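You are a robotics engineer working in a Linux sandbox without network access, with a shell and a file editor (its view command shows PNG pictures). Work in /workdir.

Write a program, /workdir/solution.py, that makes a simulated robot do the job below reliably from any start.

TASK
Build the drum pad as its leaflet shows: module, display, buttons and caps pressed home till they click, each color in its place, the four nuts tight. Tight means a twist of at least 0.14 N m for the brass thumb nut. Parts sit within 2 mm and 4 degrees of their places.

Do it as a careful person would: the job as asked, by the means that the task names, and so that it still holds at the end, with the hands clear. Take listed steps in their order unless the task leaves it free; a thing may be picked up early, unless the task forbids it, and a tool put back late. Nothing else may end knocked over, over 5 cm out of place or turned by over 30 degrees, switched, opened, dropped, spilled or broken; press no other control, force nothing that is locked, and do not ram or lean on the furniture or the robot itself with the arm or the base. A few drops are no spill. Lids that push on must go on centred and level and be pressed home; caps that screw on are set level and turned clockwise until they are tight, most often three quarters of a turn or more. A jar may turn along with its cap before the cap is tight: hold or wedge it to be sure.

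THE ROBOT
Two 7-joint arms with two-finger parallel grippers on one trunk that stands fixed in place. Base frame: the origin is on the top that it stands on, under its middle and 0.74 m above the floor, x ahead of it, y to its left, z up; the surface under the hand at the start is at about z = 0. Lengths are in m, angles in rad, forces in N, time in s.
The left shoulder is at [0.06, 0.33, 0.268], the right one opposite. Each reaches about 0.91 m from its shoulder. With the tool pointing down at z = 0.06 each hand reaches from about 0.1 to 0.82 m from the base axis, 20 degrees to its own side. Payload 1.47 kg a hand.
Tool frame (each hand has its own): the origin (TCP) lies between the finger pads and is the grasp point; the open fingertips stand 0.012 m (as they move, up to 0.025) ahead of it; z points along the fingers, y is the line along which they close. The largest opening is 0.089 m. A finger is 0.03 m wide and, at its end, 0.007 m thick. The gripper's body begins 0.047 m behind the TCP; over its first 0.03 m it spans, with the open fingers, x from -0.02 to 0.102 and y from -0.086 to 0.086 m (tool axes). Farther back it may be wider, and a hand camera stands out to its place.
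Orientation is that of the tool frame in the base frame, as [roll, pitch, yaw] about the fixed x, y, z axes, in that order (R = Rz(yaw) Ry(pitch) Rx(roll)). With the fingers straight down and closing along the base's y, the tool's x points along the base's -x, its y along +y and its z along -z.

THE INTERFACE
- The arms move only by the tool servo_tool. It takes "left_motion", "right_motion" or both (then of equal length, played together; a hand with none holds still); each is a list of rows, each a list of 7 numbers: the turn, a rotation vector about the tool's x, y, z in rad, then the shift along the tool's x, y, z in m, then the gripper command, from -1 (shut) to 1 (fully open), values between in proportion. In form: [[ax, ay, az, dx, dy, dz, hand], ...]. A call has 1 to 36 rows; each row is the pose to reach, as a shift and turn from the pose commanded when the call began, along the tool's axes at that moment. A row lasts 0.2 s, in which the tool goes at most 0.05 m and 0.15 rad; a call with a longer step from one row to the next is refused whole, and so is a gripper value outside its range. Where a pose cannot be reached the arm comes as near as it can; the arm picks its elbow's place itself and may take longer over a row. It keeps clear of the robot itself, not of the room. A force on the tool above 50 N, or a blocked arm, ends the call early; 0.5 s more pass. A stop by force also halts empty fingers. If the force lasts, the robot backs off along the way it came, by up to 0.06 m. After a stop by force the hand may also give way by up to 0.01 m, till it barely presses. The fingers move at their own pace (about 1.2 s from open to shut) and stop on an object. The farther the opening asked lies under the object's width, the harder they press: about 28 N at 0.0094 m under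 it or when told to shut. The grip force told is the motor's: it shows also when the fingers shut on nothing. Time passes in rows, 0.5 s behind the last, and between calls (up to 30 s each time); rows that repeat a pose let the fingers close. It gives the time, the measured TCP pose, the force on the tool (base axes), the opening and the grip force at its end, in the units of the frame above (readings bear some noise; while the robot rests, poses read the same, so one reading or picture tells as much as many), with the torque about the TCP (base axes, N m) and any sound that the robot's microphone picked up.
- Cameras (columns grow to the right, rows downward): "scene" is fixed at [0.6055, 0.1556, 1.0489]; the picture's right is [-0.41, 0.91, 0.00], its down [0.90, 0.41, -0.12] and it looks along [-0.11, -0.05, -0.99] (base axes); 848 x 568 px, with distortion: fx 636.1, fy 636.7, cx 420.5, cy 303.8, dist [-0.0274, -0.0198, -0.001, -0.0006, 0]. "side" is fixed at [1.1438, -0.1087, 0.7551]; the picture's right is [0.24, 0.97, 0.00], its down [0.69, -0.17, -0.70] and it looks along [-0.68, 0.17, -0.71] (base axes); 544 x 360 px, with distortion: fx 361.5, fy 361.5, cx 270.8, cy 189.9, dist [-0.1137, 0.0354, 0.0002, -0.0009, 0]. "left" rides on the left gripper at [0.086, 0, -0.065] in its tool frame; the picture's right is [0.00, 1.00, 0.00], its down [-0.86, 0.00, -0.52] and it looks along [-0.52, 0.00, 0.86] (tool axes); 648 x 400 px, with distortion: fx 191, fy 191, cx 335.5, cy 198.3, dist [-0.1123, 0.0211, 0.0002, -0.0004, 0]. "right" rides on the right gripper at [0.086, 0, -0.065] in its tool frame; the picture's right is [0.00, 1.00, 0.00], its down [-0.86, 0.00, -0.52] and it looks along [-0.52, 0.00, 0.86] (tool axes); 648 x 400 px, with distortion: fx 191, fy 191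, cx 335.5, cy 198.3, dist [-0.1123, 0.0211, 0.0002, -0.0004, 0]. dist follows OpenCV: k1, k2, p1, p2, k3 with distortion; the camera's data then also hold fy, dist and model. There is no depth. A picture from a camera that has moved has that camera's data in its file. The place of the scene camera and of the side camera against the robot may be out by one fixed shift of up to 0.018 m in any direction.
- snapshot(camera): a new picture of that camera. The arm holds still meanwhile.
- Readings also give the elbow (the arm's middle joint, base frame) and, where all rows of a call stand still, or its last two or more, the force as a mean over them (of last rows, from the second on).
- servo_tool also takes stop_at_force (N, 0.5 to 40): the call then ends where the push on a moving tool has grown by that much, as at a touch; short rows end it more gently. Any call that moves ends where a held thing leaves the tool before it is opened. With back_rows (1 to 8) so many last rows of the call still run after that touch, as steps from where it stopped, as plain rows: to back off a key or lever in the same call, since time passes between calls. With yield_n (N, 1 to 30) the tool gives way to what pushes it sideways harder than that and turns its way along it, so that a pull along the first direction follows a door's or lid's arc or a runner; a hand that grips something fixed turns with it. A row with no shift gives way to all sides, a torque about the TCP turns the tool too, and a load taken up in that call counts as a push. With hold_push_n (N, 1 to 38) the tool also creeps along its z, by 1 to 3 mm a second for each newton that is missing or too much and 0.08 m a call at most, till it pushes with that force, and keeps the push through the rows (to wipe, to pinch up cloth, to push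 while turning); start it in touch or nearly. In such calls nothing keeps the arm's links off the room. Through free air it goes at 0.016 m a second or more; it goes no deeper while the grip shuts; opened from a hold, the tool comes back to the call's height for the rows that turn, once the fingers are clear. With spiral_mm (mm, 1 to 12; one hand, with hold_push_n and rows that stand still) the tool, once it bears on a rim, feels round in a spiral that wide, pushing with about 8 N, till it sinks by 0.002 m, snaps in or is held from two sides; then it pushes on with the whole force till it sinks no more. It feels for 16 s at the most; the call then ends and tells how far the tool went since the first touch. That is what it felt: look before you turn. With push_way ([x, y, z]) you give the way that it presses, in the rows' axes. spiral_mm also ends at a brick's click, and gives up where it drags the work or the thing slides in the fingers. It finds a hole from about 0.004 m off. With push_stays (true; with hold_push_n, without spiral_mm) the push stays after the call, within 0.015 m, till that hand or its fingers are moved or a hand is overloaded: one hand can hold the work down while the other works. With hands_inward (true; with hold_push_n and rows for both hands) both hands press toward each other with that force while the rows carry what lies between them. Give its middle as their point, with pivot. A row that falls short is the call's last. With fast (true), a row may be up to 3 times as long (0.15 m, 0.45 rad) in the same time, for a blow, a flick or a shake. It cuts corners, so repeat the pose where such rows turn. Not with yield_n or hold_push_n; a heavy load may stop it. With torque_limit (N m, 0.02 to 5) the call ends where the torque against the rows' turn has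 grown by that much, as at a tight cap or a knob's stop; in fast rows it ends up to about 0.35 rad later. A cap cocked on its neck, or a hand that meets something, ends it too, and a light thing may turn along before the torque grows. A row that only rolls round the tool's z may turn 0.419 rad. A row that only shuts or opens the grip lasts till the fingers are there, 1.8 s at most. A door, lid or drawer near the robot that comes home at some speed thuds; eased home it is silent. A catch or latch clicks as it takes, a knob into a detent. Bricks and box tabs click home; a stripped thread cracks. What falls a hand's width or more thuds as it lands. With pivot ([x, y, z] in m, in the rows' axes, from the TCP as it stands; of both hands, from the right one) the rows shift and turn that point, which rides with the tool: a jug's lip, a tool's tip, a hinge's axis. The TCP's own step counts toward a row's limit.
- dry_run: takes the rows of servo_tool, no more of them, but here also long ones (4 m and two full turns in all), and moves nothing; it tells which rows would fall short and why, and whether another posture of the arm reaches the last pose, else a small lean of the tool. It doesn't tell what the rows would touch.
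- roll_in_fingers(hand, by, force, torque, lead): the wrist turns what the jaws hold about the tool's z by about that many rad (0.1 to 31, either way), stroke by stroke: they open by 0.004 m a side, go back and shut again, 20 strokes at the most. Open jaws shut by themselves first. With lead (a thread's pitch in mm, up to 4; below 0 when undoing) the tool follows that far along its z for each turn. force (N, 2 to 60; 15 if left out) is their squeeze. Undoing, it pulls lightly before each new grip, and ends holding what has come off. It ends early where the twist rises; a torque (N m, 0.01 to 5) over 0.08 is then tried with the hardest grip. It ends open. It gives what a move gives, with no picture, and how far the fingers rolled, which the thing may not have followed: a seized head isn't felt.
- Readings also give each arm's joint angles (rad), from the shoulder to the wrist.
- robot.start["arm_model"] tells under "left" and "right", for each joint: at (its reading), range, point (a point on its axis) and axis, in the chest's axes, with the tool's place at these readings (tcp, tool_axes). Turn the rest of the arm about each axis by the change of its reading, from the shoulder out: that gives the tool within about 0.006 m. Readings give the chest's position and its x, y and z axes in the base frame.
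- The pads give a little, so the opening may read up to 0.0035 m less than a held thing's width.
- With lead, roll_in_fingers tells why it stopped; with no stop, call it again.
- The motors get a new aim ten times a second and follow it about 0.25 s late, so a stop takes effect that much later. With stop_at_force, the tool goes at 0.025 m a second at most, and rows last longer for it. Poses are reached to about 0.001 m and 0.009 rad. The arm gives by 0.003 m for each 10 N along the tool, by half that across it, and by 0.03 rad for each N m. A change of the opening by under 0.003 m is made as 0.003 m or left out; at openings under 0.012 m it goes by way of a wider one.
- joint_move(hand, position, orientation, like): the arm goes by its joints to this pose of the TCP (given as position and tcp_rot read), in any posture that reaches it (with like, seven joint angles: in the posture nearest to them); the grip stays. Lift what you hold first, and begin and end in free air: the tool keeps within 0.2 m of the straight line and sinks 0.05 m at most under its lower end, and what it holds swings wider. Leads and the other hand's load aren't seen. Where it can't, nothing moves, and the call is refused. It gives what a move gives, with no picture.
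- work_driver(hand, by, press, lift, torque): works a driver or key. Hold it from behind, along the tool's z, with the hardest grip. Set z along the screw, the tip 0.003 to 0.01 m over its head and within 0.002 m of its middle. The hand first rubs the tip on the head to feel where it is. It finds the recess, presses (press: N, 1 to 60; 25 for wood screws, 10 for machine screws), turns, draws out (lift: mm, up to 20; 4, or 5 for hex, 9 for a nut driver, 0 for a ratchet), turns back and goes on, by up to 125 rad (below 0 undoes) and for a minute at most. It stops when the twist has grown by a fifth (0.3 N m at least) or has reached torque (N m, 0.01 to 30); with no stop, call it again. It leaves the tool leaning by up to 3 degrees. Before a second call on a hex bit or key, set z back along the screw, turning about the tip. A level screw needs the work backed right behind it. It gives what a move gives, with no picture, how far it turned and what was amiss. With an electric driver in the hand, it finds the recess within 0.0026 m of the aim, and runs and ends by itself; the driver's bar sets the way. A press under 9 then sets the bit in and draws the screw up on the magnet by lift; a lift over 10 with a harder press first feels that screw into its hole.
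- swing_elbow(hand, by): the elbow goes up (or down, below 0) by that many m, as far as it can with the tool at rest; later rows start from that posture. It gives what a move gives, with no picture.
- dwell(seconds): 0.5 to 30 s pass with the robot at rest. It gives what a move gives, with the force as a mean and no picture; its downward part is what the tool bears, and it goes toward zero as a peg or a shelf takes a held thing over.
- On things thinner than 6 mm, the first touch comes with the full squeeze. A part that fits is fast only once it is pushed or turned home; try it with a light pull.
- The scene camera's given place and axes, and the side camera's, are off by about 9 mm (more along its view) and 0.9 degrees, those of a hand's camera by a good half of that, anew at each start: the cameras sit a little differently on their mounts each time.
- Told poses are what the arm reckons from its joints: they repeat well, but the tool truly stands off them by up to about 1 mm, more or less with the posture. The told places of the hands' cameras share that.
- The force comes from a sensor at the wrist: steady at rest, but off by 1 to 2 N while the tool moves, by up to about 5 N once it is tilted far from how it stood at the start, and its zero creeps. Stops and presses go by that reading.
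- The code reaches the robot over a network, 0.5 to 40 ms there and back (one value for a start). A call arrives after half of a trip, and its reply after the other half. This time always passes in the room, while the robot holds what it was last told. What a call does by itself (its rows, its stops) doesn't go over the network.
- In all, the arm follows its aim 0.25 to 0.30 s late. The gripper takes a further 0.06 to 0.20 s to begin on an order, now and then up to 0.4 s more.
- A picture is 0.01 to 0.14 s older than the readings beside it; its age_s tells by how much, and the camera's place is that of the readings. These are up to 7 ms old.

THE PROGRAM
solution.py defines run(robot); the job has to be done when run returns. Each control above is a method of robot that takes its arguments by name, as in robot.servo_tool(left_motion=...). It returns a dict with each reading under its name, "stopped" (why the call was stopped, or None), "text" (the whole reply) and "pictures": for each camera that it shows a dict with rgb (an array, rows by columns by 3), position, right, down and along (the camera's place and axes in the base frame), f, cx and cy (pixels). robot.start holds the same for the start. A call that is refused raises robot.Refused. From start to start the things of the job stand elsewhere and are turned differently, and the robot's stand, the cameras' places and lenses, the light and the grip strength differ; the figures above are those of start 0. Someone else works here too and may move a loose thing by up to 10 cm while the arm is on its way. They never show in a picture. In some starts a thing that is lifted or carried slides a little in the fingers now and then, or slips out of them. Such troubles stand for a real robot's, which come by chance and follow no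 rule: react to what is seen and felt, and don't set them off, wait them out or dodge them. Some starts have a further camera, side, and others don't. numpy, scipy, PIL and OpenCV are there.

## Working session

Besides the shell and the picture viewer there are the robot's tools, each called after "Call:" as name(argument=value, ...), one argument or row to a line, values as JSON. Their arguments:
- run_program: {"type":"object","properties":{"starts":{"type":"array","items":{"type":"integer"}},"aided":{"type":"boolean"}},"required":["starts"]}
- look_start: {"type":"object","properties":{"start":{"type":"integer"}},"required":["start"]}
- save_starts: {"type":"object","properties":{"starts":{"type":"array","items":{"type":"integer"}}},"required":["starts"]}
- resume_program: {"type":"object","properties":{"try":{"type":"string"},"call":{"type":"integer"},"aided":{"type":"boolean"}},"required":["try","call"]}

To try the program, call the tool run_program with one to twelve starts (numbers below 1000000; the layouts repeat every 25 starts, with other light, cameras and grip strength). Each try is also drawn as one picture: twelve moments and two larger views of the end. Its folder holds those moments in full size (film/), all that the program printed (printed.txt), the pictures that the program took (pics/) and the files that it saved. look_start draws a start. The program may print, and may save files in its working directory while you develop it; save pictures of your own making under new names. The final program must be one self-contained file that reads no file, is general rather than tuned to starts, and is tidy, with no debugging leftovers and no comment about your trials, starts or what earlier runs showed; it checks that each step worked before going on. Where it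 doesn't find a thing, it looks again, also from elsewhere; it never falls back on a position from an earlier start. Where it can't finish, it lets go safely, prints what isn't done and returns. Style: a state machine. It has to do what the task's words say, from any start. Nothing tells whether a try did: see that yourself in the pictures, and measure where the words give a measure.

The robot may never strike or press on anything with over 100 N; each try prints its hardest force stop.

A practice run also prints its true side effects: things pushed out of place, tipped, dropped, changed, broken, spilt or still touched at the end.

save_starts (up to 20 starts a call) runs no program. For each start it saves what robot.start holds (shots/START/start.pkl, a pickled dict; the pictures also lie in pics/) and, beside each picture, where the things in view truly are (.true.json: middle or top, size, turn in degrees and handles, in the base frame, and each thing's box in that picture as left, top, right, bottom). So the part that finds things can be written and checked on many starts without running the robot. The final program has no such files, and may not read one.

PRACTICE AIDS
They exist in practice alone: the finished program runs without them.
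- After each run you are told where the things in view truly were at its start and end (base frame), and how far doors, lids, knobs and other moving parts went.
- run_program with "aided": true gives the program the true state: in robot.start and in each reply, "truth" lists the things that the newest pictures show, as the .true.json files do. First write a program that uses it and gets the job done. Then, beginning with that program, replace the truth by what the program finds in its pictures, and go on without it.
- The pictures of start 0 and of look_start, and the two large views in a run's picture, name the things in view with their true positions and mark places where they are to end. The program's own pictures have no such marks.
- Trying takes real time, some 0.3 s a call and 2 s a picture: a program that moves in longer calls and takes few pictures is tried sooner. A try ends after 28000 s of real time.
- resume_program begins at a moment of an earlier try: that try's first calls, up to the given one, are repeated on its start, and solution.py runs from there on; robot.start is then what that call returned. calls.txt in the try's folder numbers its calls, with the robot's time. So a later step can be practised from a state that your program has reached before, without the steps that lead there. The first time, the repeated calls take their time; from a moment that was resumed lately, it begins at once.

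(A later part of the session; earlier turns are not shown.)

```bash
cd /workdir && cat src/g_plan.py
```

```text
# ------------------------------------------------------------------------------------------------
# Planning
# ------------------------------------------------------------------------------------------------

HOVER = 0.05
CEILING = 0.075
GAP = 4 * MM
LEANS = np.array([-15, 70]) * DEG
BOWL = np.vstack([ring(0, 0, -60 * np.cos(a), 60 * np.sin(a), 8)[:, :3] for a in (0.3, 0.8, 1.4)])


def hand_room(relief, tools, opening):
    """For each pose, by how many mm the hand keeps clear of what's beside it; 0 if it doesn't."""
    room, skin = np.zeros(len(tools)), hand_skin(round(opening, 3))
    for first in range(0, len(tools), 200):
        left = np.arange(first, min(first + 200, len(tools)))
        points = tools[left](skin)
        for margin in (2, 3, 5, 8, 12):
            clear = (points[..., 2] - relief.widened(margin)(points) > 1.2 * MM).all(1)
            left, points = left[clear], points[clear]
            room[left] = margin
    return room


def cramped(room):
    """The cost of having so little room."""
    return np.where(room > 0, 12 / np.maximum(room, 1) ** 2, np.inf)


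class Planner:
    """Finds paths, viewpoints and grasps that are in reach and clear of what's on the bench."""

    def __init__(self, bench, arms):
        self.bench, self.arms = bench, arms
        for arm in arms:
            arm.leaflet_top = bench.leaflet(line(LEAFLET[2], LEAFLET[3], 40)[:, :3])

    def strain(self, arm, tools, relief):
        """A cost for each pose: low in a comfortable posture, endless if the arm can't be there."""
        if not len(tools):
            return np.zeros(0)
        joints, easy = arm.postures(tools)
        _, points, axes = arm.forward(joints)
        other, = (a for a in self.arms if a is not arm)
        gap = arm.gap(joints)
        wrist = np.stack([points[:, 5] + 0.025 * axes[:, 5], points[:, 5] - 0.025 * axes[:, 5],
                          points[:, 6], points[:, 6] - 0.09 * tools.R[:, :, 2],
                          0.7 * points[:, 5] + 0.3 * points[:, 3]], 1)
        hand = tools(np.vstack([box_points(*box, 0.05) for box in hand_boxes(0.06)[4:]]))
        clear = np.min([apart(hand, column).min(1) for column in (arm.shoulder, other.shoulder)]
                       + [apart(wrist, column).min(1) - size for column, size in (
                           (other.shoulder, 0.075), (other.home.p, 0.08), (np.zeros(3), 0.005))], 0)
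        wrist = wrist[:, :, None] + BOWL
        easy &= (wrist[..., 2] > relief.widened(12)(wrist)).all((1, 2)) & (gap > 0) & (clear > 0.105)
        cost = (30 * ramp(gap, 0.025, 0) ** 2 + 4 * ramp(clear, 0.16, 0.1)
                + ramp(joints[:, 3], 0.9, 0.4) + ramp(joints[:, 3], 2.7, 3.1)
                + ramp(joints[:, 5], 0.7, 0.3) + ramp(np.abs(joints[:, [4, 6]]).max(1), 2.5, 3)
                + 0.08 * np.abs(joints - arm.joints)[:, [0, 4, 6]].sum(1) + 0.4 * np.abs(joints[:, 4]))
        return np.where(easy, cost, np.inf)

    def access(self, arm, tools, relief, cost):
        """The cost with the strain added of coming down to each pose from above."""
        cost, possible = np.array(cost, float), np.isfinite(cost)
        cost[possible] += np.maximum(*(self.strain(arm, tools[possible].raised(by), relief)
                                       for by in (0, HOVER)))
        return cost

    def route(self, arm, goal, load):
        """A path round the shoulder from above the arm's aim to above goal, over everything."""
        relief = self.bench.obstacles()
        skin = np.vstack([load] + [hand_skin(round(w, 3)) for w in np.linspace(arm.opening, arm.grip, 3)])
        routes = []
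        for ease in (0, 0.4, 1):
            tools = arm.arc(goal, ease)
            points = tools(skin)
            rises = (np.maximum(relief.widened(12)(points) + 0.015, CEILING) - points[..., 2]).max(1)
            rises[[0, -1]] = np.maximum(rises[[0, -1]], 0)
            tools = tools.raised(upper_hull(tools.p[:, 2] + rises) - tools.p[:, 2])
            routes.append((np.isinf(self.strain(arm, tools, relief)[1:-1]).sum(), tools))
            if not routes[-1][0]:
                break
        return list(min(routes, key=lambda route: route[0])[1])

    def viewpoint(self, arm, point, height, yaw=None, side=None, unlike=()):
        """A tool pose with the camera at height and point in the free part of its picture.

        It is turned toward yaw, looks from the direction side, or differs from the views unlike.
        """
        slants = np.array([(0, 0.25), (15, 0.1), (0, 0.7), (30, -0.1), (35, -0.5), (45, -0.8)])
        yaws, kinds = combinations(arm.azimuth(point) + np.arange(-170, 171, 20) * DEG, range(6))
        lean, ahead = slants[kinds].T
        rays = UP + ahead[:, None] * level(yaws)
        axes = pointing(yaws, lean * DEG)
        tools = Poses(point + rays * (height - point[2]) - axes @ MOUNT.p, axes)
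        relief = self.bench.obstacles()
        cost = 2 * cramped(hand_room(relief, tools.raised(-0.015), FULL_OPENING))
        if yaw is not None:
            cost += 0.5 * kinds + 4 * np.abs(wrap(yaws - yaw))
        if side is not None:
            cost += 6 * np.linalg.norm(unit(rays) - unit(UP + side), axis=1)
        for other in unlike:
            cost += 3 * ramp(np.linalg.norm(unit(rays) - unit(other - point), axis=1), 0.75, 0)
        cost += self.strain(arm, tools, relief)
        return tools[cost.argmin()] if np.isfinite(cost.min()) else None

    def carry(self, thing, seat, grasps, costs, opening, keyed=True, but=None):
        """The best plan to take what is at pose thing by one of the grasps and bring it to seat."""
        picks, puts = (Poses.of(*(pose * grasp for grasp in grasps)) for pose in (thing, seat))
        relief, plans = self.bench.obstacles(but), []
        rooms = [cramped(hand_room(relief, tools, opening)) if but else np.zeros(len(grasps))
                 for tools in (picks, puts)]
        for arm in self.arms:
            take, put = (self.access(arm, tools, relief, room + costs)
                         for tools, room in zip((picks, puts), rooms))
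            before, after = arm.polar(picks)[2], arm.polar(puts)[2]
            cost = take[:, None] + put + 0.1 * np.abs(before[:, None] - after) + 0.3 * np.abs(after)
            if keyed:
                cost[~np.eye(len(grasps), dtype=bool)] = np.inf
            first, second = np.unravel_index(cost.argmin(), cost.shape)
            plans.append(Plan(arm, picks[first], puts[second], opening, cost.min(), True))
        return cheapest(plans)

    def for_panel(self, step):
        """The board is held by its chip, the plate by the web between two of its holes."""
        if step.kind == "board":
            opening, quarters = 0.02 + 2 * GAP, np.arange(4)
            grasps = [Pose((0, 0.019, 0.003 + tip_lead(0.02)), pointing(k * np.pi / 2)) for k in quarters]
            costs = 0.3 * (quarters % 2)
        else:
            opening, grasps, costs = 0.024 + 2 * GAP, [], [0, 1, 1, 1]
            for side, lean in ((-1, -16), (1, -16), (-1, 18), (1, 18)):
                axes = pointing(side * np.pi / 2, lean * DEG)
                corner = np.array([0, -8 - 4.5 * side / np.tan(2 * lean * DEG), -4.5]) * MM
                grasps.append(Pose(corner - axes @ [-np.sign(lean) * PAD, 0, tip_lead(0.024)], axes))
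        return self.carry(self.bench.panels[step.kind], self.bench.case * step.place, grasps,
                          np.array(costs), opening)

    @staticmethod
    def fitting_grasps(kind):
        fit, shape = FITS[kind], SHAPES[kind]
        yaws = (0, np.pi) if kind == "module" else np.arange(0, 360, 15) * DEG
        place = UP * (fit.tips - shape.height / 2 + tip_lead(fit.neck))
        return [Pose(place, pointing(yaw)) for yaw in yaws]

    def for_part(self, part, step, moves):
        """A plan to fit the part, or else to set it down so that it is nearer to that."""
        seat, grasps = self.bench.case * step.place, self.fitting_grasps(part.kind)
        relief, puts = self.bench.obstacles(part), Poses.of(*(seat * grasp for grasp in grasps))
        opening = FITS[part.kind].neck + 2 * GAP
        room = cramped(hand_room(relief, puts, opening))
        at_seat = [self.access(arm, puts, relief, room).min() for arm in self.arms]
        plan = None
        if part.pose.tilt < 7 * DEG:
            plan = self.carry(Pose.flat(part.pose.p, part.pose.yaw), seat, grasps, np.zeros(len(grasps)),
                              opening, bool(part.shape.box), part)
        if plan:
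            plan.cost -= min(at_seat)
            if plan.cost < 5 * (1 + moves):
                return plan
        fitters = [arm for arm, cost in zip(self.arms, at_seat) if cost < min(at_seat) + 4]
        return cheapest([plan, self.staging(part, relief, fitters)])

    @staticmethod
    def moving_grasps(part):
        """Tool poses that hold the part well enough to move it, with their widths and costs."""
        fit, pose = FITS[part.kind], part.pose
        if part.kind == "module":
            ways, widths = np.vstack([pose.R.T[:2], -pose.R.T[:2]]), np.tile([0.046, fit.width], 2)
        else:
            first = unit(np.cross(UP, pose.axis) + 1e-6 * pose.R[:, 1])
            ways = np.array([turn(pose.axis * a * DEG) @ first for a in range(0, 360, 15)]
                            + [pose.axis, -pose.axis])
            widths = np.array([fit.width] * 24 + [part.shape.height] * 2)
        way, lean, along, depth = combinations(
            np.flatnonzero(np.abs(ways[:, 2]) < 0.53), np.array([-15, -8, 0, 12, 25, 40, 55]) * DEG,
            np.array([6, 0, -6, -9, -12]) * MM, np.array([3, 4.5, 6, 8, 11]) * MM)
        down = unit(ways[:, 2:] * ways - UP)
        axes = np.stack([np.cross(ways, down), ways, down], 2)[way]
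        axes = axes @ Rotation.from_rotvec(np.outer(lean, [0, 1, 0])).as_matrix()
        leads = np.array([tip_lead(width) for width in widths])[way]
        contact = np.c_[along, 0 * along, leads - depth]
        waist = pose(UP * (fit.waist - part.shape.height / 2 + fit.band / 3 * pose.axis[2]))
        held = np.where(way[:, None] < 24, waist, pose.p)
        cost = (2.5 * ramp(depth, 8 * MM, 2 * MM) ** 2 + 1.2 * (along / (12 * MM)) ** 2
                + 2 * np.abs(ways[way, 2]) + 0.5 * np.abs(lean) + 10 * (widths[way] - fit.width))
        return Poses(held - np.einsum("nij,nj->ni", axes, contact), axes), widths[way], cost

    def staging(self, part, relief, fitters):
        """A plan to stand the part upright on the mat, or else to lay it where that can be done."""
        tools, widths, cost = self.moving_grasps(part)
        for width in np.unique(widths):
            cost[widths == width] += cramped(hand_room(relief, tools[widths == width], width + 2 * GAP))
        costs = np.array([self.access(arm, tools, relief, cost) for arm in self.arms])
        axis = part.pose.axis @ tools.R
        endwise = np.abs(axis[:, 1]) > 0.9
        skin, hand = part.skin, hand_skin(round(FITS[part.kind].width, 3))
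        lying = {"button": 84, "cap": 90, "nut": 90}.get(part.kind, 0) * DEG
        options = []
        for tilt in (0, lying, -lying) if lying and part.pose.tilt > 45 * DEG else (0,):
            wanted = np.where(endwise, 0, wrap(np.arctan2(axis[:, 0], -axis[:, 2]) - tilt))
            lean = np.clip(wanted, *LEANS)
            rest = np.abs(wanted - lean) / DEG / (12 if part.kind == "button" else 24)
            up = np.c_[np.sin(lean), 0 * lean, -np.cos(lean)]
            turned_up = np.einsum("nij,nj->ni", tools.R, up)
            foot = (skin @ turned_up.T).min(0) - (tools.p * turned_up).sum(1)
            drop = np.maximum(foot - (hand @ up.T).min(0) + 1.5 * MM, 0)
            extra = 20 * bool(tilt) + 25 * endwise + 3 * rest ** 2 + drop / MM + 0.5 * np.abs(lean)
            extra[(rest >= 1) | (drop >= 3 * MM) | (rest > 0) & (lying == 0)] = np.inf
            options += [(cost[k] + extra[k], arm, k, tilt, lean[k], drop[k] - foot[k])
                        for arm, cost in zip(self.arms, costs) for k in np.flatnonzero(cost + extra < 99)]
        best, tried = None, set()
        for cost, arm, k, tilt, lean, height in sorted(options, key=lambda option: option[0]):
            if best and cost + 6 > best.cost:
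                break
            if (arm, tilt, round(lean / 0.15)) not in tried:
                tried.add((arm, tilt, round(lean / 0.15)))
                plan = Plan(arm, tools[k], None, widths[k] + 2 * GAP, cost + 4, False)
                self.find_spot(plan, part.at(tools[k].inverse() * part.pose), lean, height, relief, fitters)
                best = cheapest([best, plan])
        return best

    def clearing(self, part):
        """The neighbour that can be taken out of the part's way most easily, and the plan for it."""
        plans = {self.staging(other, self.bench.obstacles(other), []): other for other in self.bench.loose
                 if other is not part and apart(other.pose.p, part.pose.p) < 0.055}
        plan = cheapest(plans)
        return plan and plans[plan], plan

    def set_aside(self, arm, held, opening):
        """A plan to put down the part that the arm holds at the pose held."""
        lean = np.clip(np.arctan2(held.pose.axis[0], -held.pose.axis[2]), *LEANS)
        height = -(np.vstack([held.skin, hand_skin(round(opening, 3))]) @ pointing(0, lean)[2]).min()
        plan = Plan(arm, arm.aim, None, opening, 0, False)
        self.find_spot(plan, held, lean, height + 1.5 * MM, self.bench.obstacles(), [arm])
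        return cheapest([plan])

    def find_spot(self, plan, held, lean, height, relief, fitters):
        """Completes a plan with a free place on the mat, where the tool stands so high over it."""
        u, v = combinations(np.arange(-0.39, 0.391, 0.03), np.arange(-0.15, 0.081, 0.025))
        spots = self.bench.mat(np.c_[u, v, 0 * u])
        around = np.vstack([ring(0, 0, 0, r, 1 + r // 2)[:, :3] for r in (0, 12, 24, 34)])
        spots = spots[(relief.widened(8)(spots[:, None] + around) < MAT + MM).all(1)]
        spot, yaw = combinations(range(len(spots)), np.arange(0, 360, 45) * DEG)
        room = hand_room(relief, Poses(spots[spot], pointing(yaw)).raised(0.035), 0.04)
        hemmed_in = (np.bincount(spot, room < 5, len(spots)) > 0) & bool(held.shape.box)
        spot, twist = combinations(range(len(spots)), np.arange(-165, 166, 15) * DEG)
        spots = spots[spot]
        axes = pointing(plan.arm.azimuth(spots) + twist, lean)
        tools = Poses((spots - axes @ held.pose.p) * [1, 1, 0], axes).raised(MAT + height)
        top = axes @ held.pose.axis
        handy = [(np.abs(apart(spots, arm.shoulder) - 0.44) < 0.17)
                 & ((top[:, 2] > 0.7) | (np.abs(wrap(heading(top) - arm.azimuth(spots))) < 2.2))
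                 for arm in fitters or self.arms]
        cost = (cramped(hand_room(relief, tools, plan.opening)) * 2 + 8 * ~np.any(handy, 0)
                + 4 * hemmed_in[spot] + 3 * apart(spots, plan.pick.p))
        cost = self.access(plan.arm, tools, relief, cost)
        plan.cost += cost.min(initial=np.inf)
        if np.isfinite(plan.cost):
            plan.put = tools[cost.argmin()]


class Plan:
    """An arm takes a thing at the tool pose pick, and at put fits it (final) or sets it down."""

    def __init__(self, arm, pick, put, opening, cost, final):
        self.arm, self.pick, self.put, self.opening = arm, pick, put, opening
        self.cost, self.final = cost, final


def cheapest(plans):
    return min((plan for plan in plans if plan and np.isfinite(plan.cost)),
               key=lambda plan: plan.cost, default=None)
```

```bash
cd /workdir && cat src/h_job.py; cat dev.py e1.py
```

```text
# ------------------------------------------------------------------------------------------------
# The job
# ------------------------------------------------------------------------------------------------

PATIENCE = 8
LOOKING = 0.056
TIGHT = 0.23
STROKE = 2.8
THREAD = 0.9 * MM
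RUN_DOWN = 24
HANGING = 0.026
FIRM = 32
HARDEST = 47
HOPS = [np.r_[[np.zeros(3)], ring(0, 0, 0, radius, count)[:, :3]] for radius, count in ((1.3, 6), (2.5, 10))]


class Job:
    """The state machine. Each state is a method that returns the next; None ends the job."""

    def __init__(self, robot):
        self.robot = robot
        self.arms = [Arm(robot, side) for side in ("right", "left")]
        self.arm, self.todo, self.doubtful = self.arms[0], list(STEPS), []
        self.planner = self.bench = self.scene_camera = None
        self.part = self.plan = self.held = self.place = self.seat = None
        self.width = 0.0
        self.setbacks = self.moves = self.tries = self.states = 0

    def run(self):
        state = self.survey
        while state:
            self.states += 1
            try:
                state = state()
            except (Setback, self.robot.Refused) as trouble:
                print(f"Setback with {self.step}: {trouble}.")
                self.setbacks += 1
                state = self.recover if self.setbacks < PATIENCE + 6 else None
        left = self.doubtful + self.todo
        print("Not done: " + ", ".join(map(str, left)) + "." if left else "All done.")

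    @property
    def step(self):
        return self.todo[0] if self.todo else "the last move"

    # Helpers

    def travel(self, goal, opening=None):
        """Takes the working arm to goal, over everything and with what it holds."""
        arm, load, pace = self.arm, np.zeros((0, 3)), BRISK
        if self.held and self.step.kind in PANELS:
            load, pace = self.held(box_points(*PANELS[self.step.kind].blocks[0], 0.02)), STEADY
        elif self.held:
            load, pace = self.part.at(self.held).skin, CARRYING
        arm.grip = arm.grip if opening is None else opening
        direct = arm.aim.near(goal, 0.012, 0.15)
        arm.follow([goal] if direct else self.planner.route(arm, goal, load) if self.planner
                   else list(arm.arc(goal)), goal, pace)
        if self.emptied():
            raise Setback("it left the fingers")

    def emptied(self):
        """Whether the fingers have lost what they held."""
        return self.held and self.arm.opening < self.width - 5 * MM

    def park(self):
        if not self.arm.pose.near(self.arm.home, 0.01, 0.05):
            self.travel(self.arm.home, FULL_OPENING)
            self.arm.unwind()

    def use(self, arm):
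        if arm is not self.arm:
            self.park()
            self.arm = arm

    def view_from(self, pose, opening=LOOKING):
        """A list of the view from that pose; it is empty if there is no pose."""
        if pose is None:
            return []
        with contextlib.suppress(FellShort):
            self.travel(pose, opening)
        return [self.arm.look()]

    def scene_view(self):
        for arm in self.arms:
            self.use(arm)
        self.park()
        return View(self.robot.snapshot(camera="scene")["pictures"]["scene"])

    def own_panel(self):
        """The loose panel on the working arm's side, and that side of the mat."""
        return ("plate", -1) if self.arm.side == "right" else ("board", 1)

    def views_over(self, point, height, turns):
        yaws = self.arm.azimuth(point) + np.array(turns) * DEG
        return [view for yaw in yaws for view in self.view_from(
            self.planner.viewpoint(self.arm, point, height, yaw=yaw), FULL_OPENING)]

    def views_along_mat(self, v):
        points = self.bench.mat([(self.own_panel()[1] * u, v, MAT) for u in (0.36, 0.21, 0.06)])
        return [view for point in points for view in self.views_over(point, 0.21, [0])]

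    def find(self, views, centre, radius, lost=False):
        """Brings the map up to date around centre. Gives the nearest part for this step there."""
        views = [self.bench.paint(view) for view in views]
        found = self.bench.find_parts(views, centre, radius, self.step.colour if lost else None,
                                      [step for step in self.todo if step.kind == self.step.kind])
        self.bench.renew(found, views, centre, radius, [(s.kind, s.colour) for s in self.todo])
        return min((part for part in self.wanted() if part in found),
                   key=lambda part: apart(part.pose.p, centre), default=None)

    def wanted(self):
        return [part for part in self.bench.loose
                if (part.kind, part.colour) == (self.step.kind, self.step.colour)]

    def take(self, pose):
        """Comes down on the thing at that pose as planned and closes the fingers on it."""
        arm, plan = self.arm, self.plan
        self.travel(plan.pick.raised(HOVER), plan.opening)
        arm.settle(plan.pick, 0.8 * MM)
        arm.lower(arm.pose.p[2] - plan.pick.p[2], 6, SLOW)
        if arm.pose.p[2] > plan.pick.p[2] + 2 * MM:
            raise Setback("the fingers met something on their way down")
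        arm.open_to(0)
        self.width, held = plan.opening - 2 * GAP, plan.pick.inverse() * pose
        if not -4.5 * MM < arm.opening - self.width < 1.5 * MM:
            arm.open_to(max(plan.opening, arm.opening + GAP))
            raise Setback("the fingers didn't close on it as they should")
        self.held = held.shifted(arm.pose.local(plan.pick.p) * [1, 0, 1])
        self.place = self.bench.case.inverse() * plan.put * held
        self.tries, arm.clicked = 0, False

    def height(self):
        """How far what is held stands above its seat."""
        return (self.arm.pose * self.held).p[2] - self.seat.p[2]

    def lower_in(self):
        """Lowers what is held into its seat, trying around the place if need be. True if it went in."""
        arm, fit, panel = self.arm, FITS[self.step.kind], self.step.kind in PANELS
        home = self.seat * self.held.inverse()
        firm = fit.probe if panel or self.step.kind == "nut" else FIRM
        for hop in HOPS[self.tries]:
            goal = home.shifted(home.R @ hop)
            arm.move(goal.at_height(arm.aim.p[2]))
            if self.height() > fit.entry + 8 * MM:
                arm.lower(self.height() - fit.entry - 5 * MM, 5, SLOW)
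            arm.settle(goal, angle=0.004 if panel else 0.012)
            arm.press(lambda z: firm if z < home.p[2] + fit.mouth else fit.probe, home.p[2] - 2 * MM)
            if self.emptied() and not arm.clicked:
                raise Setback("it left the fingers")
            if self.step.kind == "nut" and self.height() < 1.5 * MM:
                raise Setback("it doesn't meet the thread")
            if arm.clicked or self.height() < fit.mouth:
                return True
            arm.lift(max(fit.entry - self.height(), 0) + 4 * MM)
        self.tries += 1
        if self.tries == len(HOPS):
            raise Setback("it doesn't go in")
        return False

    def let_go(self):
        self.held = None
        self.arm.open_to(self.width + 2 * GAP)

    def put_down(self, depth):
        """Lowers what is held by depth or till it touches, and leaves it there. Gives its pose."""
        if not self.arm.lower(depth - 7 * MM, 4, SLOW):
            self.arm.lower(7 * MM, 4)
        pose = self.arm.pose * self.held
        self.let_go()
        self.arm.lift(HOVER)
        return pose

    def done(self, sure=True):
        """Leaves the step behind, with the hand clear of it."""
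        self.arm.lift(0.035)
        if not sure:
            self.doubtful.append(self.step)
        if self.step.kind not in PANELS:
            self.bench.fitted.append(self.part.at(self.place))
        self.todo.pop(0)
        self.setbacks = self.moves = self.states = 0
        self.part = None
        return self.choose

    # States: finding things

    def survey(self):
        """Finds the panels, calibrates both hands' cameras on them and maps the parts."""
        scene = self.scene_view()
        rough, panels, views = search_kit(scene), {}, [scene]
        self.bench = Bench(rough, search_leaflet(scene, rough["case"]))
        self.planner = Planner(self.bench, self.arms)
        for arm in self.arms:
            self.use(arm)
            name, side = self.own_panel()
            own = self.views_over(rough[name].p, 0.2, [70 * side, -70 * side])
            along = self.views_along_mat(-0.17)
            case = self.views_over(rough["case"]((0.05 * side, 0, 0)), 0.2, [60, -60])
            shown = [name] * len(own) + [None] * len(along) + ["case"] * len(case)
            found, misfit = calibrate(arm, own + along + case, shown, rough)
            if misfit > 0.8 or not {name, "case"} <= set(found):
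                raise Setback(f"the {arm.side} camera's pictures don't agree")
            off = panels.setdefault("case", found["case"]).p - found["case"].p
            arm.bias, panels[name] = arm.bias + off, found[name].shifted(off)
            views += own + along + case
        align_scene(scene, rough, panels)
        self.bench = Bench(panels, search_leaflet(scene, panels["case"]))
        self.planner = Planner(self.bench, self.arms)
        self.scene_camera = scene.told
        self.find(views, self.bench.case.p, 0.62)
        return self.choose

    def choose(self):
        if not self.todo or self.setbacks > PATIENCE or self.states > 90:
            return self.finish
        if self.step.kind in PANELS:
            return self.take_panel
        if self.part not in self.wanted():
            self.part = min(self.wanted(), default=None, key=lambda part: (
                not PANELS["case"].covers(self.bench.case, part.pose.p), part.pose.tilt - part.score))
        return self.inspect if self.part else self.search

    def search(self):
        """Looks over the whole mat again for a part that is missing."""
        scene = self.scene_view()
        scene.told = self.scene_camera
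        if self.step.kind in PANELS:
            self.bench.find_again(self.step.kind, scene)
            return self.choose
        views = [scene]
        for arm in self.arms:
            self.use(arm)
            views += self.views_along_mat(-0.17) + self.views_along_mat(0.02)
        if not self.find(views, self.bench.case.p, 0.62, lost=True):
            raise Setback("it is nowhere to be seen")
        return self.choose

    def inspect(self):
        """Looks at the part from two sides or more, and plans what to do with it."""
        point = self.part.pose.p
        plan = self.planner.for_part(self.part, self.step, self.moves)
        self.use(plan.arm if plan else min(self.arms, key=lambda a: abs(apart(point, a.shoulder) - 0.45)))
        viewpoint = functools.partial(self.planner.viewpoint, self.arm)
        above = plan.pick.raised(HOVER) if plan else viewpoint(point, 0.17)
        views = self.view_from(viewpoint(point, 0.17, unlike=[above(MOUNT.p)] if above else []))
        views += self.view_from(above)
        self.bench.loose.remove(self.part)
        self.part = self.find(views, point, 0.07, lost=True)
        if not self.part:
            for _ in range(2):
                views += self.view_from(viewpoint(point, 0.22, unlike=[v.camera.p for v in views]))
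            self.part = self.find(views[-2:], point, 0.16, lost=True)
            return self.choose
        if self.part.lead < 0.05 and self.part.kind in ("nut", "cap"):
            for way in (1, -1):
                side = way * level(heading(self.part.pose.axis))
                views += self.view_from(viewpoint(self.part.pose.p, 0.13, side=side))
            self.part = self.find(views, self.part.pose.p, 0.03, lost=True)
        self.plan = self.part and self.planner.for_part(self.part, self.step, self.moves)
        if self.part and not self.plan:
            self.part, self.plan = self.planner.clearing(self.part)
            plan = self.plan
        if not self.plan:
            raise Setback("there is no way to take it")
        return self.take_part if self.plan.arm is self.arm or plan is self.plan else self.choose

    # States: the board and the plate

    def take_panel(self):
        """Looks at the case from where the panel will hang over it, then takes the panel."""
        name = self.step.kind
        for look_at in ("case", name, None):
            self.plan = self.planner.for_panel(self.step)
            if not self.plan:
                raise Setback("there is no way to take it")
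            self.use(self.plan.arm)
            if look_at == "case":
                view, = self.view_from(self.plan.put.raised(HANGING), self.plan.opening)
                self.seat = self.bench.locate(view, "case", LOOSE) * self.step.place
            elif look_at:
                view, = self.view_from(self.plan.pick.raised(HOVER), self.plan.opening)
                self.bench.locate(view, name)
        self.take(self.bench.panels[name])
        return self.fit_panel

    def fit_panel(self):
        """Hangs the panel over the case, sees how it sits in the fingers and lowers it."""
        arm, name = self.arm, self.step.kind
        self.travel((self.seat * self.held.inverse()).raised(HANGING))
        pose, share = fit_edges(PANELS[name].edges, arm.pose * self.held, [arm.look()], LOOSE,
                                (8, 5, 3, 2, 1.5, 1.2))
        if share < 0.45:
            raise Setback("it doesn't show as it should in the fingers")
        self.held = arm.pose.inverse() * pose
        if not self.lower_in():
            return self.fit_panel
        self.let_go()
        self.bench.mounted[name] = self.step.place
        self.bench.update()
        return self.done()

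    # States: the small parts

    def take_part(self):
        pose = self.part.pose
        self.use(self.plan.arm)
        self.take(Pose.flat(pose.p, pose.yaw) if self.plan.final else pose)
        self.bench.loose.remove(self.part)
        if not self.plan.final:
            return self.set_down
        self.seat, keyed = self.bench.case * self.step.place, bool(self.part.shape.box)
        if apart(pose.p, self.seat.p) < 2 * MM and self.height() < FITS[self.step.kind].mouth + 2 * MM and (
                not keyed or abs(wrap(pose.yaw - self.seat.yaw)) < 3 * DEG):
            return self.fasten
        return self.fit_part

    def set_down(self):
        """Puts the part on a free spot of the mat, turned as planned."""
        self.travel(self.plan.put.raised(HOVER))
        pose = self.put_down(HOVER + MM)
        if pose.tilt < 35 * DEG:
            pose = Pose.flat(pose.p, pose.yaw).at_height(MAT + self.part.shape.height / 2)
        self.part = self.part.at(pose)
        self.bench.loose.append(self.part)
        self.moves += 1
        return self.choose

    def fit_part(self):
        """Holds the part over its seat, sees both in one picture and lowers it in."""
        arm, fit = self.arm, FITS[self.step.kind]
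        self.travel((self.bench.case * self.place * self.held.inverse()).raised(0.08 - fit.foot))
        view = self.bench.paint(arm.look())
        expected, self.held = self.held, in_fingers(self.part.at(self.held), view)
        if not self.held.near(expected, 2.2 * MM, 0.3):
            raise Setback("it doesn't sit in the fingers as it should")
        view.hide(arm.pose(self.part.at(self.held).skin))
        self.bench.locate(view, spot=self.place.p + UP * (fit.entry - self.part.shape.height / 2))
        self.seat = self.bench.case * self.place
        return self.fasten if self.lower_in() else self.fit_part

    def fasten(self):
        self.let_go()
        return self.screw if self.step.kind == "nut" else self.press

    def press(self):
        """Presses the part home with the shut fingers, unless it has clicked already."""
        arm = self.arm
        top = self.seat.p[2] + self.part.shape.height / 2 + tip_lead(0)
        for _ in range(2):
            if not arm.clicked:
                arm.move(Pose(self.seat.p, arm.aim.R).at_height(top + 0.01))
                arm.open_to(0)
                arm.press(lambda z: HARDEST, top - 3 * MM)
        return self.done(arm.clicked)

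    def screw(self):
        """Runs the nut down stroke by stroke, till a slow stroke confirms that it is tight."""
        arm, turned, snug = self.arm, 0, False
        lowest = self.seat.p[2] - self.part.shape.height / 2 + 2.5 * MM + tip_lead(self.width)
        for _ in range(16):
            first = min(max(arm.twist, 1 - STROKE), STROKE) if snug else STROKE
            arm.roll_to(first)
            arm.open_to(0)
            if arm.opening < self.width - 5 * MM:
                raise Setback("it isn't on its stud")
            stopped = arm.roll_to(*((first - 1, 0.1) if snug else [-STROKE]), torque_limit=TIGHT)
            turned += first - arm.twist
            sinking = THREAD * (first - arm.twist) / (2 * np.pi)
            arm.open_to(self.plan.opening)
            if stopped and snug and turned > RUN_DOWN:
                return self.done()
            snug = stopped and not snug
            arm.move(arm.aim.at_height(max(arm.aim.p[2] - sinking, lowest)))
        return self.done(sure=False)

    # States: trouble and the end

    def recover(self):
        """Gets the hand clear, puts down what it still holds, or looks for what it has lost."""
        arm = self.arm
        arm.aim = arm.pose
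        arm.play([arm.aim] * 2)
        lost = self.emptied()
        if lost:
            self.held = None
        arm.lift(max(0.12 - arm.aim.p[2], 0.01))
        if self.setbacks > PATIENCE + 2 or self.setbacks > PATIENCE and not self.held:
            return self.finish
        if self.held and self.step.kind in PANELS:
            self.travel((self.bench.panels[self.step.kind] * self.held.inverse()).raised(HOVER))
            self.put_down(HOVER + 3 * MM)
        elif self.held:
            self.plan = self.planner.set_aside(arm, self.part.at(self.held), self.width + 2 * GAP)
            if not self.plan:
                raise Setback("there is no room to put it down")
            return self.set_down
        self.park()
        return self.survey if not self.scene_camera else self.search if lost else self.choose

    def finish(self):
        """Lowers what is still held till it touches, lets go and takes both hands away."""
        if self.held:
            self.put_down(self.arm.aim.p[2])
        for arm in self.arms:
            self.use(arm)
        self.park()


def run(robot):
    Job(robot).run()


# ---- development only: recorder ----
import pickle, time, traceback, os
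OUT = open('out.txt', 'w')
np.set_printoptions(suppress=True, linewidth=200)
def log(*a):
    print(*[np.round(x, 4) if isinstance(x, (np.ndarray, float)) else x for x in a], file=OUT, flush=True)
def print(*a, file=None, **k): OUT.write(" ".join(map(str, a)) + "\n"); OUT.flush()
def things(o):
    T=o.get('truth',[]);return T['things'] if isinstance(T,dict) else T
class Recorder:
    def __init__(s, robot):
        s._r = robot; s.start = robot.start; s.Refused = robot.Refused; s.f = open('rec.pkl', 'wb'); s.last = robot.start; s.n = 0; s.clock = 0; s.truth=[]
        pickle.dump(('start', {}, s.slim(robot.start)), s.f); s.t0 = time.time()
    def slim(s, o):
        o = dict(o)
        if o.get('pictures'): o['pictures'] = {c: {k: (cv2.imencode('.png', np.asarray(v,np.uint8))[1] if k == 'rgb' else v) for k, v in p.items()} for c, p in o['pictures'].items()}
        return o
    def __getattr__(s, name):
        def call(**kw):
            s.n += 1
            try:
                o = getattr(s._r, name)(**kw)
            except s._r.Refused as e:
                pickle.dump((name, kw, ('refused', str(e))), s.f); s.f.flush(); log('  REFUSED', name, str(e)); raise
            pickle.dump((name, kw, s.slim(o)), s.f); s.f.flush(); s.last = o; s.clock = o.get('clock', s.clock)
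            if name == 'snapshot': s.truth = things(o)
            ex = {k[:22]+(k[-9:] if 'leant' in k else ''): str(v)[:100].replace('the force on the tool changed by as much as','F').replace(' (right hand)','').replace(' (left hand)','') for k, v in o.items() if v is not None and not k.startswith('stopped in') and not (name=='swing_elbow' and 'out of reach' in k) and k not in ('text', 'taken', 'pictures', 'truth', 'clock', 'chest position', 'chest axes') and not k.startswith(('left_', 'right_', 'left joints', 'right joints', 'hardest', 'stops so'))}
            side = kw.get('hand') or ('left' if 'left_motion' in kw else 'right')
            opts = {k: v for k, v in kw.items() if not k.endswith('motion') and k not in ('fast','position','orientation','like','hand')}
            if name != 'snapshot': log('     #%d %.1f %s %s n%d' % (s.n, s.clock, side[0], name[:5], len(kw.get(side + '_motion', []))), (np.array(o[side + '_position']) * 1000).round(1), 'w%.1f' % (o[side + '_gripper_width'] * 1000), 'F', o[side + '_ft_force'], 'Tz', o[side + '_ft_torque'][2], 'q3', o[side + '_joint angles'][2], opts or '', ex or '')
            else: log('     #%d look' % s.n, kw['camera'])
            return o
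        return call
def desc(p):
    if not p:return 'NONE'
    a=pointing_angles(p.pick.R);b=pointing_angles(p.put.R)
    return '%s %s c%.1f pick(l%d r%d) put(l%d R%.2f)'%(p.arm.side[0],'FIT' if p.final else 'stage',p.cost,a[1]/DEG,a[2]/DEG,b[1]/DEG,apart(p.put.p,p.arm.shoulder))
def versus(robot, pose, word):
    T=[t for t in robot.truth if word in t['name']]
    if not T: return ''
    t=min(T,key=lambda t:np.linalg.norm(pose.p-t['centre']));e=(pose.p-t['centre'])/MM
    return '' if np.linalg.norm(e)>25 else 'ERR %s tilt %.1f/%s yaw %.2f'%(e.round(2),pose.tilt/DEG,t['tilt'],wrap(pose.yaw-t['yaw']*DEG)/DEG)
class Saver(pickle.Pickler):
    def persistent_id(s, o):
        if isinstance(o, Recorder): return 'robot'
        if isinstance(o, Relief): return 'relief'
class Loader(pickle.Unpickler):
    def persistent_load(s, k): return s.robot if k == 'robot' else None
    def find_class(s, m, n): return globals()[n] if n in globals() and not m.startswith(('numpy','builtins','copy')) else super().find_class(m, n)
def load_job(path, robot):
    L = Loader(open(path, 'rb')); L.robot = robot; job, name = L.load()
    if job.bench:
        job.bench.update()
        for p in job.bench.loose+job.bench.fitted+[job.part]:
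            if p:p.shape=SHAPES[p.kind]
    return job, name
STATES = [n for n in ('survey choose search inspect take_panel fit_panel check_panel take_part set_down fit_part fasten press screw check_nut recover finish').split() if hasattr(Job, n)]
def instrument():
    import sys, types
    if __name__ not in sys.modules or getattr(sys.modules[__name__], 'Job', None) is not Job:
        m = types.ModuleType(__name__); m.__dict__.update(globals()); sys.modules[__name__] = m
    os.makedirs('st', exist_ok=True)
    def wrapped(name, f):
        def state(job):
            r = job.robot
            if name not in ('choose','fasten'):
                log('STATE #%d %.1f %s %s wall %d' % (r.n, r.clock, name, job.step, time.time() - r.t0))
                with open('st/%d_%s.pkl' % (r.n, name), 'wb') as o: Saver(o).dump((job, name))
            if globals().get('STOP') and STOP(job, name): return None
            try: nxt = f(job)
            except Setback as e: log('SETBACK', job.step, e); raise
            if name == 'survey': log('  parts', len(job.bench.loose), 'bias', [(a.bias/MM).round(1) for a in job.arms])
            if name == 'inspect' and job.part: log('  part sc %.2f lead %.2f tilt %d' % (job.part.score, job.part.lead, job.part.pose.tilt / DEG), desc(job.plan), versus(r, job.part.pose, job.part.kind))
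            return nxt
        return state
    for n in STATES: setattr(Job, n, wrapped(n, getattr(Job, n)))
    f0 = Job.lower_in
    def lower_in(job, *a):
        k = job.step.kind
        log('  held', (job.held.p / MM).round(2), (turn_vector((job.seat*job.held.inverse()).R@job.plan.put.R.T) / DEG).round(2), versus(job.robot, job.arm.pose * job.held, k))
        for n in job.bench.mounted: log('  ', n, versus(job.robot, job.bench.panels[n], n))
        try: return f0(job, *a)
        finally: log('  height %.1f' % (job.height() / MM), 'clicked', job.arm.clicked, 'xy', (job.arm.pose.R.T@((job.arm.pose * job.held).p - job.seat.p) / MM).round(2)[:2])
    Job.lower_in = lower_in
    f2 = globals()['in_fingers']
    def in_fingers(part, view):
        o = f2(part, view); log('  in_fingers', (part.pose.step_to(o) * [1000,1000,1000,57.3,57.3,57.3]).round(1)[[0,5]]); return o
    globals()['in_fingers'] = in_fingers
    f3 = Arm.press
    def press(arm, forces, floor):
        n = arm.robot.n; f3(arm, forces, floor); log('  pressed calls', arm.robot.n - n, 'over floor %.1f' % ((arm.pose.p[2] - floor) / MM), arm.clicked)
    Arm.press = press
    f1 = globals()['fit_edges']
    def fit_edges(*a, **k):
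        o = f1(*a, **k); log('  fit_edges n%d share %.2f' % (len(a[0]), o[1]), (a[1].step_to(o[0]) * [1000,1000,1000,57.3,57.3,57.3]).round(2)); return o
    globals()['fit_edges'] = fit_edges
def run(robot):
    robot = Recorder(robot); instrument()
    try:
        if globals().get('RESUME'):
            job, name = load_job(RESUME, robot); robot.n = int(os.path.basename(RESUME).split('_')[0])
            job.survey = getattr(job, name); job.run()
        else:
            job = Job(robot)
            if globals().get('PREP'): PREP(job)
            job.run()
    except Exception: log(traceback.format_exc()); raise
    log('END', robot.clock, 'real', int(time.time() - robot.t0), 'rss', __import__('resource').getrusage(0).ru_maxrss // 1024, len(job.todo), len(job.doubtful))
STOP=lambda job,name: job.robot.clock>2600
```

```bash
cd /workdir && cat jb.py t63.py t59.py ed.py sm lg; ls runs | tail -12; ls runs/021_start81 runs/021_start81/st | head -40
```

```text
# offline: load a job state and recorded views
import pickle,glob,sys,numpy as np,cv2,rec,lib
from lib import *
np.set_printoptions(suppress=True,linewidth=200,precision=2)
class Rb:
    class Refused(Exception):pass
class Loader(pickle.Unpickler):
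    def persistent_load(s,k):return Rb if k=='robot' else None
    def find_class(s,m,n):return getattr(lib,n) if hasattr(lib,n) and not m.startswith(('numpy','builtins','copy')) else super().find_class(m,n)
def rd(run,start):return 'runs/%03d_start%d'%(run,start)
def states(d,name=''):return sorted((int(f.split('/')[-1].split('_')[0]),f) for f in glob.glob(d+'/st/*%s.pkl'%name))
def job(f):
    j,name=Loader(open(f,'rb')).load()
    if j.bench:
        j.bench.update()
        for p in j.bench.loose+j.bench.fitted+[j.part]:
            if p:p.shape=SHAPES[p.kind];p.floor=-np.inf;p.freedom=EVEN
    return j
_R={}
def calls(d):
    if d not in _R:_R.clear();_R[d]=rec.load(d)
    return _R[d]
def view(d,j,k):
    r=calls(d);c=r[k][1]['camera'];a={a.side:a for a in j.arms}.get(c)
    i=k
    while isinstance(r[i][2],tuple) or 'left_position' not in r[i][2]:i-=1
    if a:a.read(r[i][2])
    v=View(rec.pic(r[k][2]['pictures'][c]),a);v.call=k;v.truth=rec.things(r[k][2])
    if not a and j.scene_camera:v.told=j.scene_camera
    return j.bench.paint(v)
def looks(d,a,b):return [k for k,c in enumerate(calls(d)) if a<k<=b and c[0]=='snapshot']
def truth(v,word,p):
    T=[t for t in v.truth if word in t['name']]
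    return min(T,key=lambda t:np.linalg.norm(p-t['centre'])) if T else None
def crop(v,x,half=0.03,n=240,edges=None):
    c=v.camera;z=unit(x-c.p);a=unit(np.cross(c.R[:,1],z));b=np.cross(z,a);t=np.linspace(-half,half,n)
    P=x+t[None,:,None]*a+t[:,None,None]*b;m=v.project(P).astype(np.float32)
    im=cv2.remap(v.rgb,m[...,0],m[...,1],cv2.INTER_CUBIC).clip(0,255).astype(np.uint8)
    if edges is not None and len(edges):
        Q=edges[:,:3];q=(Q-c.p)*(np.linalg.norm(x-c.p)/((Q-c.p)@z))[...,None]+c.p-x
        for p in np.stack([q@a,q@b],-1)/(2*half)*(n-1)+(n-1)/2:
            if np.abs(p).max()<3000:cv2.circle(im,tuple(np.round(p*16).astype(int)),14,(255,0,255),-1,cv2.LINE_AA,4)
    return im
def sheet(ims,cols,f='v/a.png'):
    ims=list(ims)+[0*ims[0]]*(-len(ims)%cols)
    cv2.imwrite(f,np.vstack([np.hstack(ims[i:i+cols]) for i in range(0,len(ims),cols)])[...,::-1])
from jb import *
import re
for d in sorted(glob.glob('runs/01[89]_start*')+glob.glob('runs/021_start*')):
    r=calls(d);L=open(d+'/out.txt').read().splitlines();s=''
    for k,f in states(d,'fit_panel'):
        j=job(f)
        if j.tries:continue
        o=r[k][2];sd=j.arm.side
        i=[n for n,l in enumerate(L) if l.startswith('STATE #%d '%k) and 'fit_panel' in l][0]
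        h=[l for l in L[i+1:] if l.startswith(('  held','SETBACK'))][0]
        m=re.search(r'tilt ([\d.]+)/(\S+)',h)
        s+=' | %s %s F%.0f w%.1f'%(j.step.kind[0],sd[0],o[sd+'_finger_force'],o[sd+'_gripper_width']*1000)
        if j.step.kind=='plate':s+=' z%.1f l%d'%((j.arm.pose.p[2])*1000,pointing_angles(j.arm.pose.R)[1]/DEG)
        s+=' tilt %s/%s'%(m[1],m[2]) if m else ' LOST' if 'SETBACK' in h else ' ?'
    print(d[5:8],d[-2:],s)
from jb import *
def desc(p):
    if not p:return 'NONE'
    a=pointing_angles(p.pick.R);b=pointing_angles(p.put.R)
    return '%s %s c%.1f pick(l%d r%d) put(l%d R%.2f)'%(p.arm.side[0],'FIT' if p.final else 'stage',p.cost,a[1]/DEG,a[2]/DEG,b[1]/DEG,apart(p.put.p,p.arm.shoulder))
def J(d,n):
    j=job(glob.glob(d+'/st/%s*.pkl'%n)[0]);j.planner=Planner(j.bench,j.arms);return j
if __name__=='__main__':
  d=rd(19,60)
  j=J(d,'117_take');P=j.planner;part=j.part;step=j.step
  print(j.bench.mat.local(part.pose.p),[apart(part.pose.p,a.shoulder) for a in j.arms],[j.bench.mat.local(a.shoulder) for a in j.arms])
  seat,grasps=j.bench.case*step.place,P.fitting_grasps(part.kind);rel=j.bench.obstacles(part)
  for nm,pose in(('pick',part.pose),('put',seat)):
    T=Poses.of(*(Pose.flat(pose.p,pose.yaw)*g for g in grasps));print(nm,hand_room(rel,T,FITS['display'].neck+2*GAP).astype(int))
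    for a in j.arms:print(a.side,P.access(a,T,rel,np.zeros(len(T))).round(0))
  print(FITS['display'])
  r=calls(d)
  for n in ('629_insp','636_insp','644_insp','667_insp','678_insp','682_take'):
    j=J(d,n);p=j.part;print(n,j.bench.mat.local(p.pose.p)*1000,p.pose.tilt/DEG,p.score,desc(j.planner.for_part(p,j.step,j.moves)),[apart(p.pose.p,a.shoulder) for a in j.arms])
    k=looks(d,int(n[:3])-6,int(n[:3])+4)[-1];print('   ',[(t['centre'],t['tilt']) for t in rec.things(r[k][2]) if 'button' in t['name'] and apart(np.array(t['centre']),p.pose.p)<0.05],p.pose.p*1000)
  j=J(d,'636_insp');V=[view(d,j,k) for k in (looks(d,636,641)+looks(d,667,682))];sheet([crop(v,j.part.pose.p,0.07,260) for v in V[:6]],6)
def sub(f,a,b,n=1):
    f=f if '/' in f or f.endswith('.py') else __import__('glob').glob('src/'+f+'_*')[0]
    s=open(f).read();assert s.count(a)>=1,(f,a);open(f,'w').write(s.replace(a,b) if n==0 else s.replace(a,b,n))
def between(f,a,b,new):
    f=f if '/' in f or f.endswith('.py') else __import__('glob').glob('src/'+f+'_*')[0]
    s=open(f).read();i=s.index(a);j=s.index(b,i+1);open(f,'w').write(s[:i]+new+s[j:])
#!/usr/bin/env python3
# sm RUN : one summary per start
import sys,glob,re
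for d in sorted(glob.glob('runs/%03d_start*'%int(sys.argv[1])),key=lambda d:int(d.split('start')[1])):
    if len(sys.argv)>2 and d.split('start')[1] not in sys.argv[2:]:continue
    L=open(d+'/out.txt').read().splitlines();n=0;ev=[];step='';presses=0;name=''
    for l in L:
        m=re.match(r'\s+#(\d+) ',l)
        if m:n=int(m[1])
        if l.startswith('STATE'):
            w=l.split();name=w[3];step=' '.join(w[5:-2]).replace(' at ','').replace(', ',',')
            if name=='search':ev.append('#%d search %s'%(n,step))
        if l.startswith('SETBACK'):ev.append('#%d %s %s: %s'%(n,name,step,re.sub(r'SETBACK the \w+( \w+ at \(.*?\))? ','',l)))
        if m and re.search('arm le|lean|would meet|blocked|left the|thud|crack|out of reac',l) and not (ev and ev[-1].startswith('  ') and n-int(ev[-1].split()[0][1:])<6):ev.append('  #%d %s'%(n,l[l.rfind('{'):][:130]))
        if l.startswith('  held'):presses=0
        if l.startswith('  pressed'):presses+=1
        if l.startswith('  height') and presses>1:ev.append('#%d hops %d %s'%(n,presses,step))
        if 'REFUSED' in l or 'Error' in l:ev.append(l[:200])
    print('==',d,L[-2][:70],'|',L[-1]);print('\n'.join(ev[:40]))
#!/bin/bash
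# lg RUN START [from_call to_call] : summary, or full lines between calls
f=$(ls -d runs/$(printf %03d $1)_start$2)/out.txt
if [ -z "$3" ]; then grep -v '^     #\|fit_edges\|^Setback' $f | sed 's/ wall [0-9]*//; s/STATE //; s/  */ /g' | cut -c1-170
else awk -v a=$3 -v b=$4 '/^     #/{n=substr($1,2)+0} n>=a&&n<=b' $f | sed "s/  */ /g; s/'//g; s/ servo//; s/stop_at_force/saf/; s/stopped: stopped in //" | cut -c1-200; fi
019_start69
020_start67
021_start70
021_start71
021_start72
021_start73
021_start74
021_start77
021_start80
021_start81
021_start84
021_start92
runs/021_start81:
calls.txt
film
film.png
out.txt
pics
printed.txt
rec.pkl
solution.py
st

runs/021_start81/st:
0_survey.pkl
1002_set_down.pkl
1014_inspect.pkl
1020_take_part.pkl
1024_fit_part.pkl
1040_press.pkl
1041_inspect.pkl
1050_take_part.pkl
1053_set_down.pkl
1061_inspect.pkl
1066_take_part.pkl
1070_fit_part.pkl
1098_press.pkl
1099_inspect.pkl
1108_take_part.pkl
1111_fit_part.pkl
1132_press.pkl
1141_inspect.pkl
1158_take_part.pkl
1161_set_down.pkl
1181_inspect.pkl
1185_take_part.pkl
1189_fit_part.pkl
1204_press.pkl
1213_inspect.pkl
1217_take_part.pkl
1223_fit_part.pkl
1238_press.pkl
```

```bash
cd /workdir && grep -n "STATE" runs/021_start81/out.txt | head -12; sed -n '/STATE #4[0-9].*fit_panel/,+22p' runs/021_start81/out.txt | cut -c1-200 | head -60
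```

```text
1:STATE #0 0.0 survey the board wall 0
53:STATE #38 44.8 take_panel the board wall 219
64:STATE #46 84.1 fit_panel the board wall 251
168:STATE #139 163.0 fit_panel the board wall 481
241:STATE #203 214.8 inspect the blue module at (-54, 19) wall 633
247:STATE #207 219.5 take_part the blue module at (-54, 19) wall 642
252:STATE #211 228.1 fit_part the blue module at (-54, 19) wall 653
355:STATE #301 301.9 press the blue module at (-54, 19) wall 939
357:STATE #302 302.8 inspect the slate display at (0, 52) wall 940
366:STATE #310 314.1 search the slate display at (0, 52) wall 959
402:STATE #345 351.5 inspect the slate display at (0, 52) wall 1036
409:STATE #350 390.2 take_part the slate display at (0, 52) wall 1067
STATE #46 84.1 fit_panel the board wall 251
     #47 88.3 l servo n18 [ 466.6 -108.1   80.6] w20.0 F [0.0, 0.4, -1.1] Tz 0.0 q3 0.155  
     #48 look left
  fit_edges n170 share 0.52 [ 0.58 -0.32 -1.24  0.43  4.27 -0.17]
  held [  0.71 -19.59  31.11] [-0.48 -3.73  0.14] ERR [  3.59   1.2  -16.5 ] tilt 4.8/1 yaw -0.23
     #49 89.0 l servo n1 [ 463.7 -108.3   81.6] w20.0 F [-0.1, 0.5, -1.2] Tz -0.01 q3 0.133  
     #50 90.4 l servo n4 [ 464.4 -108.2   65.6] w20.0 F [0.1, 0.6, -1.0] Tz -0.03 q3 0.129 {'stop_at_force': 5} 
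     #51 91.2 l servo n1 [ 463.9 -108.9   65.7] w20.0 F [1.1, 0.5, 0.6] Tz -0.05 q3 0.124  
     #52 92.0 l servo n1 [ 463.7 -109.    65.6] w20.0 F [2.5, 0.2, 1.1] Tz -0.19 q3 0.124  
     #53 92.7 l servo n1 [ 463.9 -109.    65.6] w20.0 F [2.9, 0.4, 2.4] Tz -0.23 q3 0.124  
     #54 93.8 l servo n5 [ 464.1 -109.2   63.8] w20.0 F [2.5, 0.7, 0.6] Tz -0.21 q3 0.126 {'stop_at_force': 4} {'stopped': 'stopped in row 3: F was asked; the commanded p'}
     #55 94.6 l servo n1 [ 463.8 -109.2   63.8] w20.0 F [2.2, 1.2, 3.8] Tz -0.21 q3 0.124  
     #56 95.3 l servo n1 [ 463.9 -109.2   63.7] w20.0 F [2.8, 0.3, 5.1] Tz -0.2 q3 0.124  
     #57 96.0 l servo n1 [ 464.2 -109.4   63.4] w20.0 F [3.0, 0.5, 6.6] Tz -0.18 q3 0.126  
     #58 96.8 l servo n1 [ 464.9 -109.    61.9] w20.0 F [2.3, 2.1, 7.0] Tz -0.16 q3 0.127  
     #59 97.5 l servo n1 [ 464.9 -109.1   61.9] w20.0 F [3.0, 1.6, 7.6] Tz -0.06 q3 0.127  
     #60 98.2 l servo n1 [ 464.9 -109.1   61.8] w20.0 F [2.7, 1.8, 9.0] Tz -0.2 q3 0.127  
     #61 99.0 l servo n1 [ 465.  -109.1   61.7] w20.0 F [1.3, 2.0, 10.7] Tz -0.11 q3 0.127  
     #62 99.7 l servo n1 [ 464.8 -108.1   61.8] w20.0 F [3.5, -0.1, -0.2] Tz -0.29 q3 0.131  
  pressed calls 9 over floor 10.1 False
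     #63 100.5 l servo n1 [ 463.4 -107.9   64.3] w20.0 F [1.3, 1.0, -1.6] Tz -0.12 q3 0.133  
     #64 102.0 l servo n1 [ 461.1 -108.    65.4] w20.0 F [-0.2, 0.5, -0.4] Tz 0.02 q3 0.134  
     #65 103.5 l servo n1 [ 462.6 -109.1   63.3] w20.0 F [0.2, 3.3, -1.5] Tz -0.03 q3 0.134  
```

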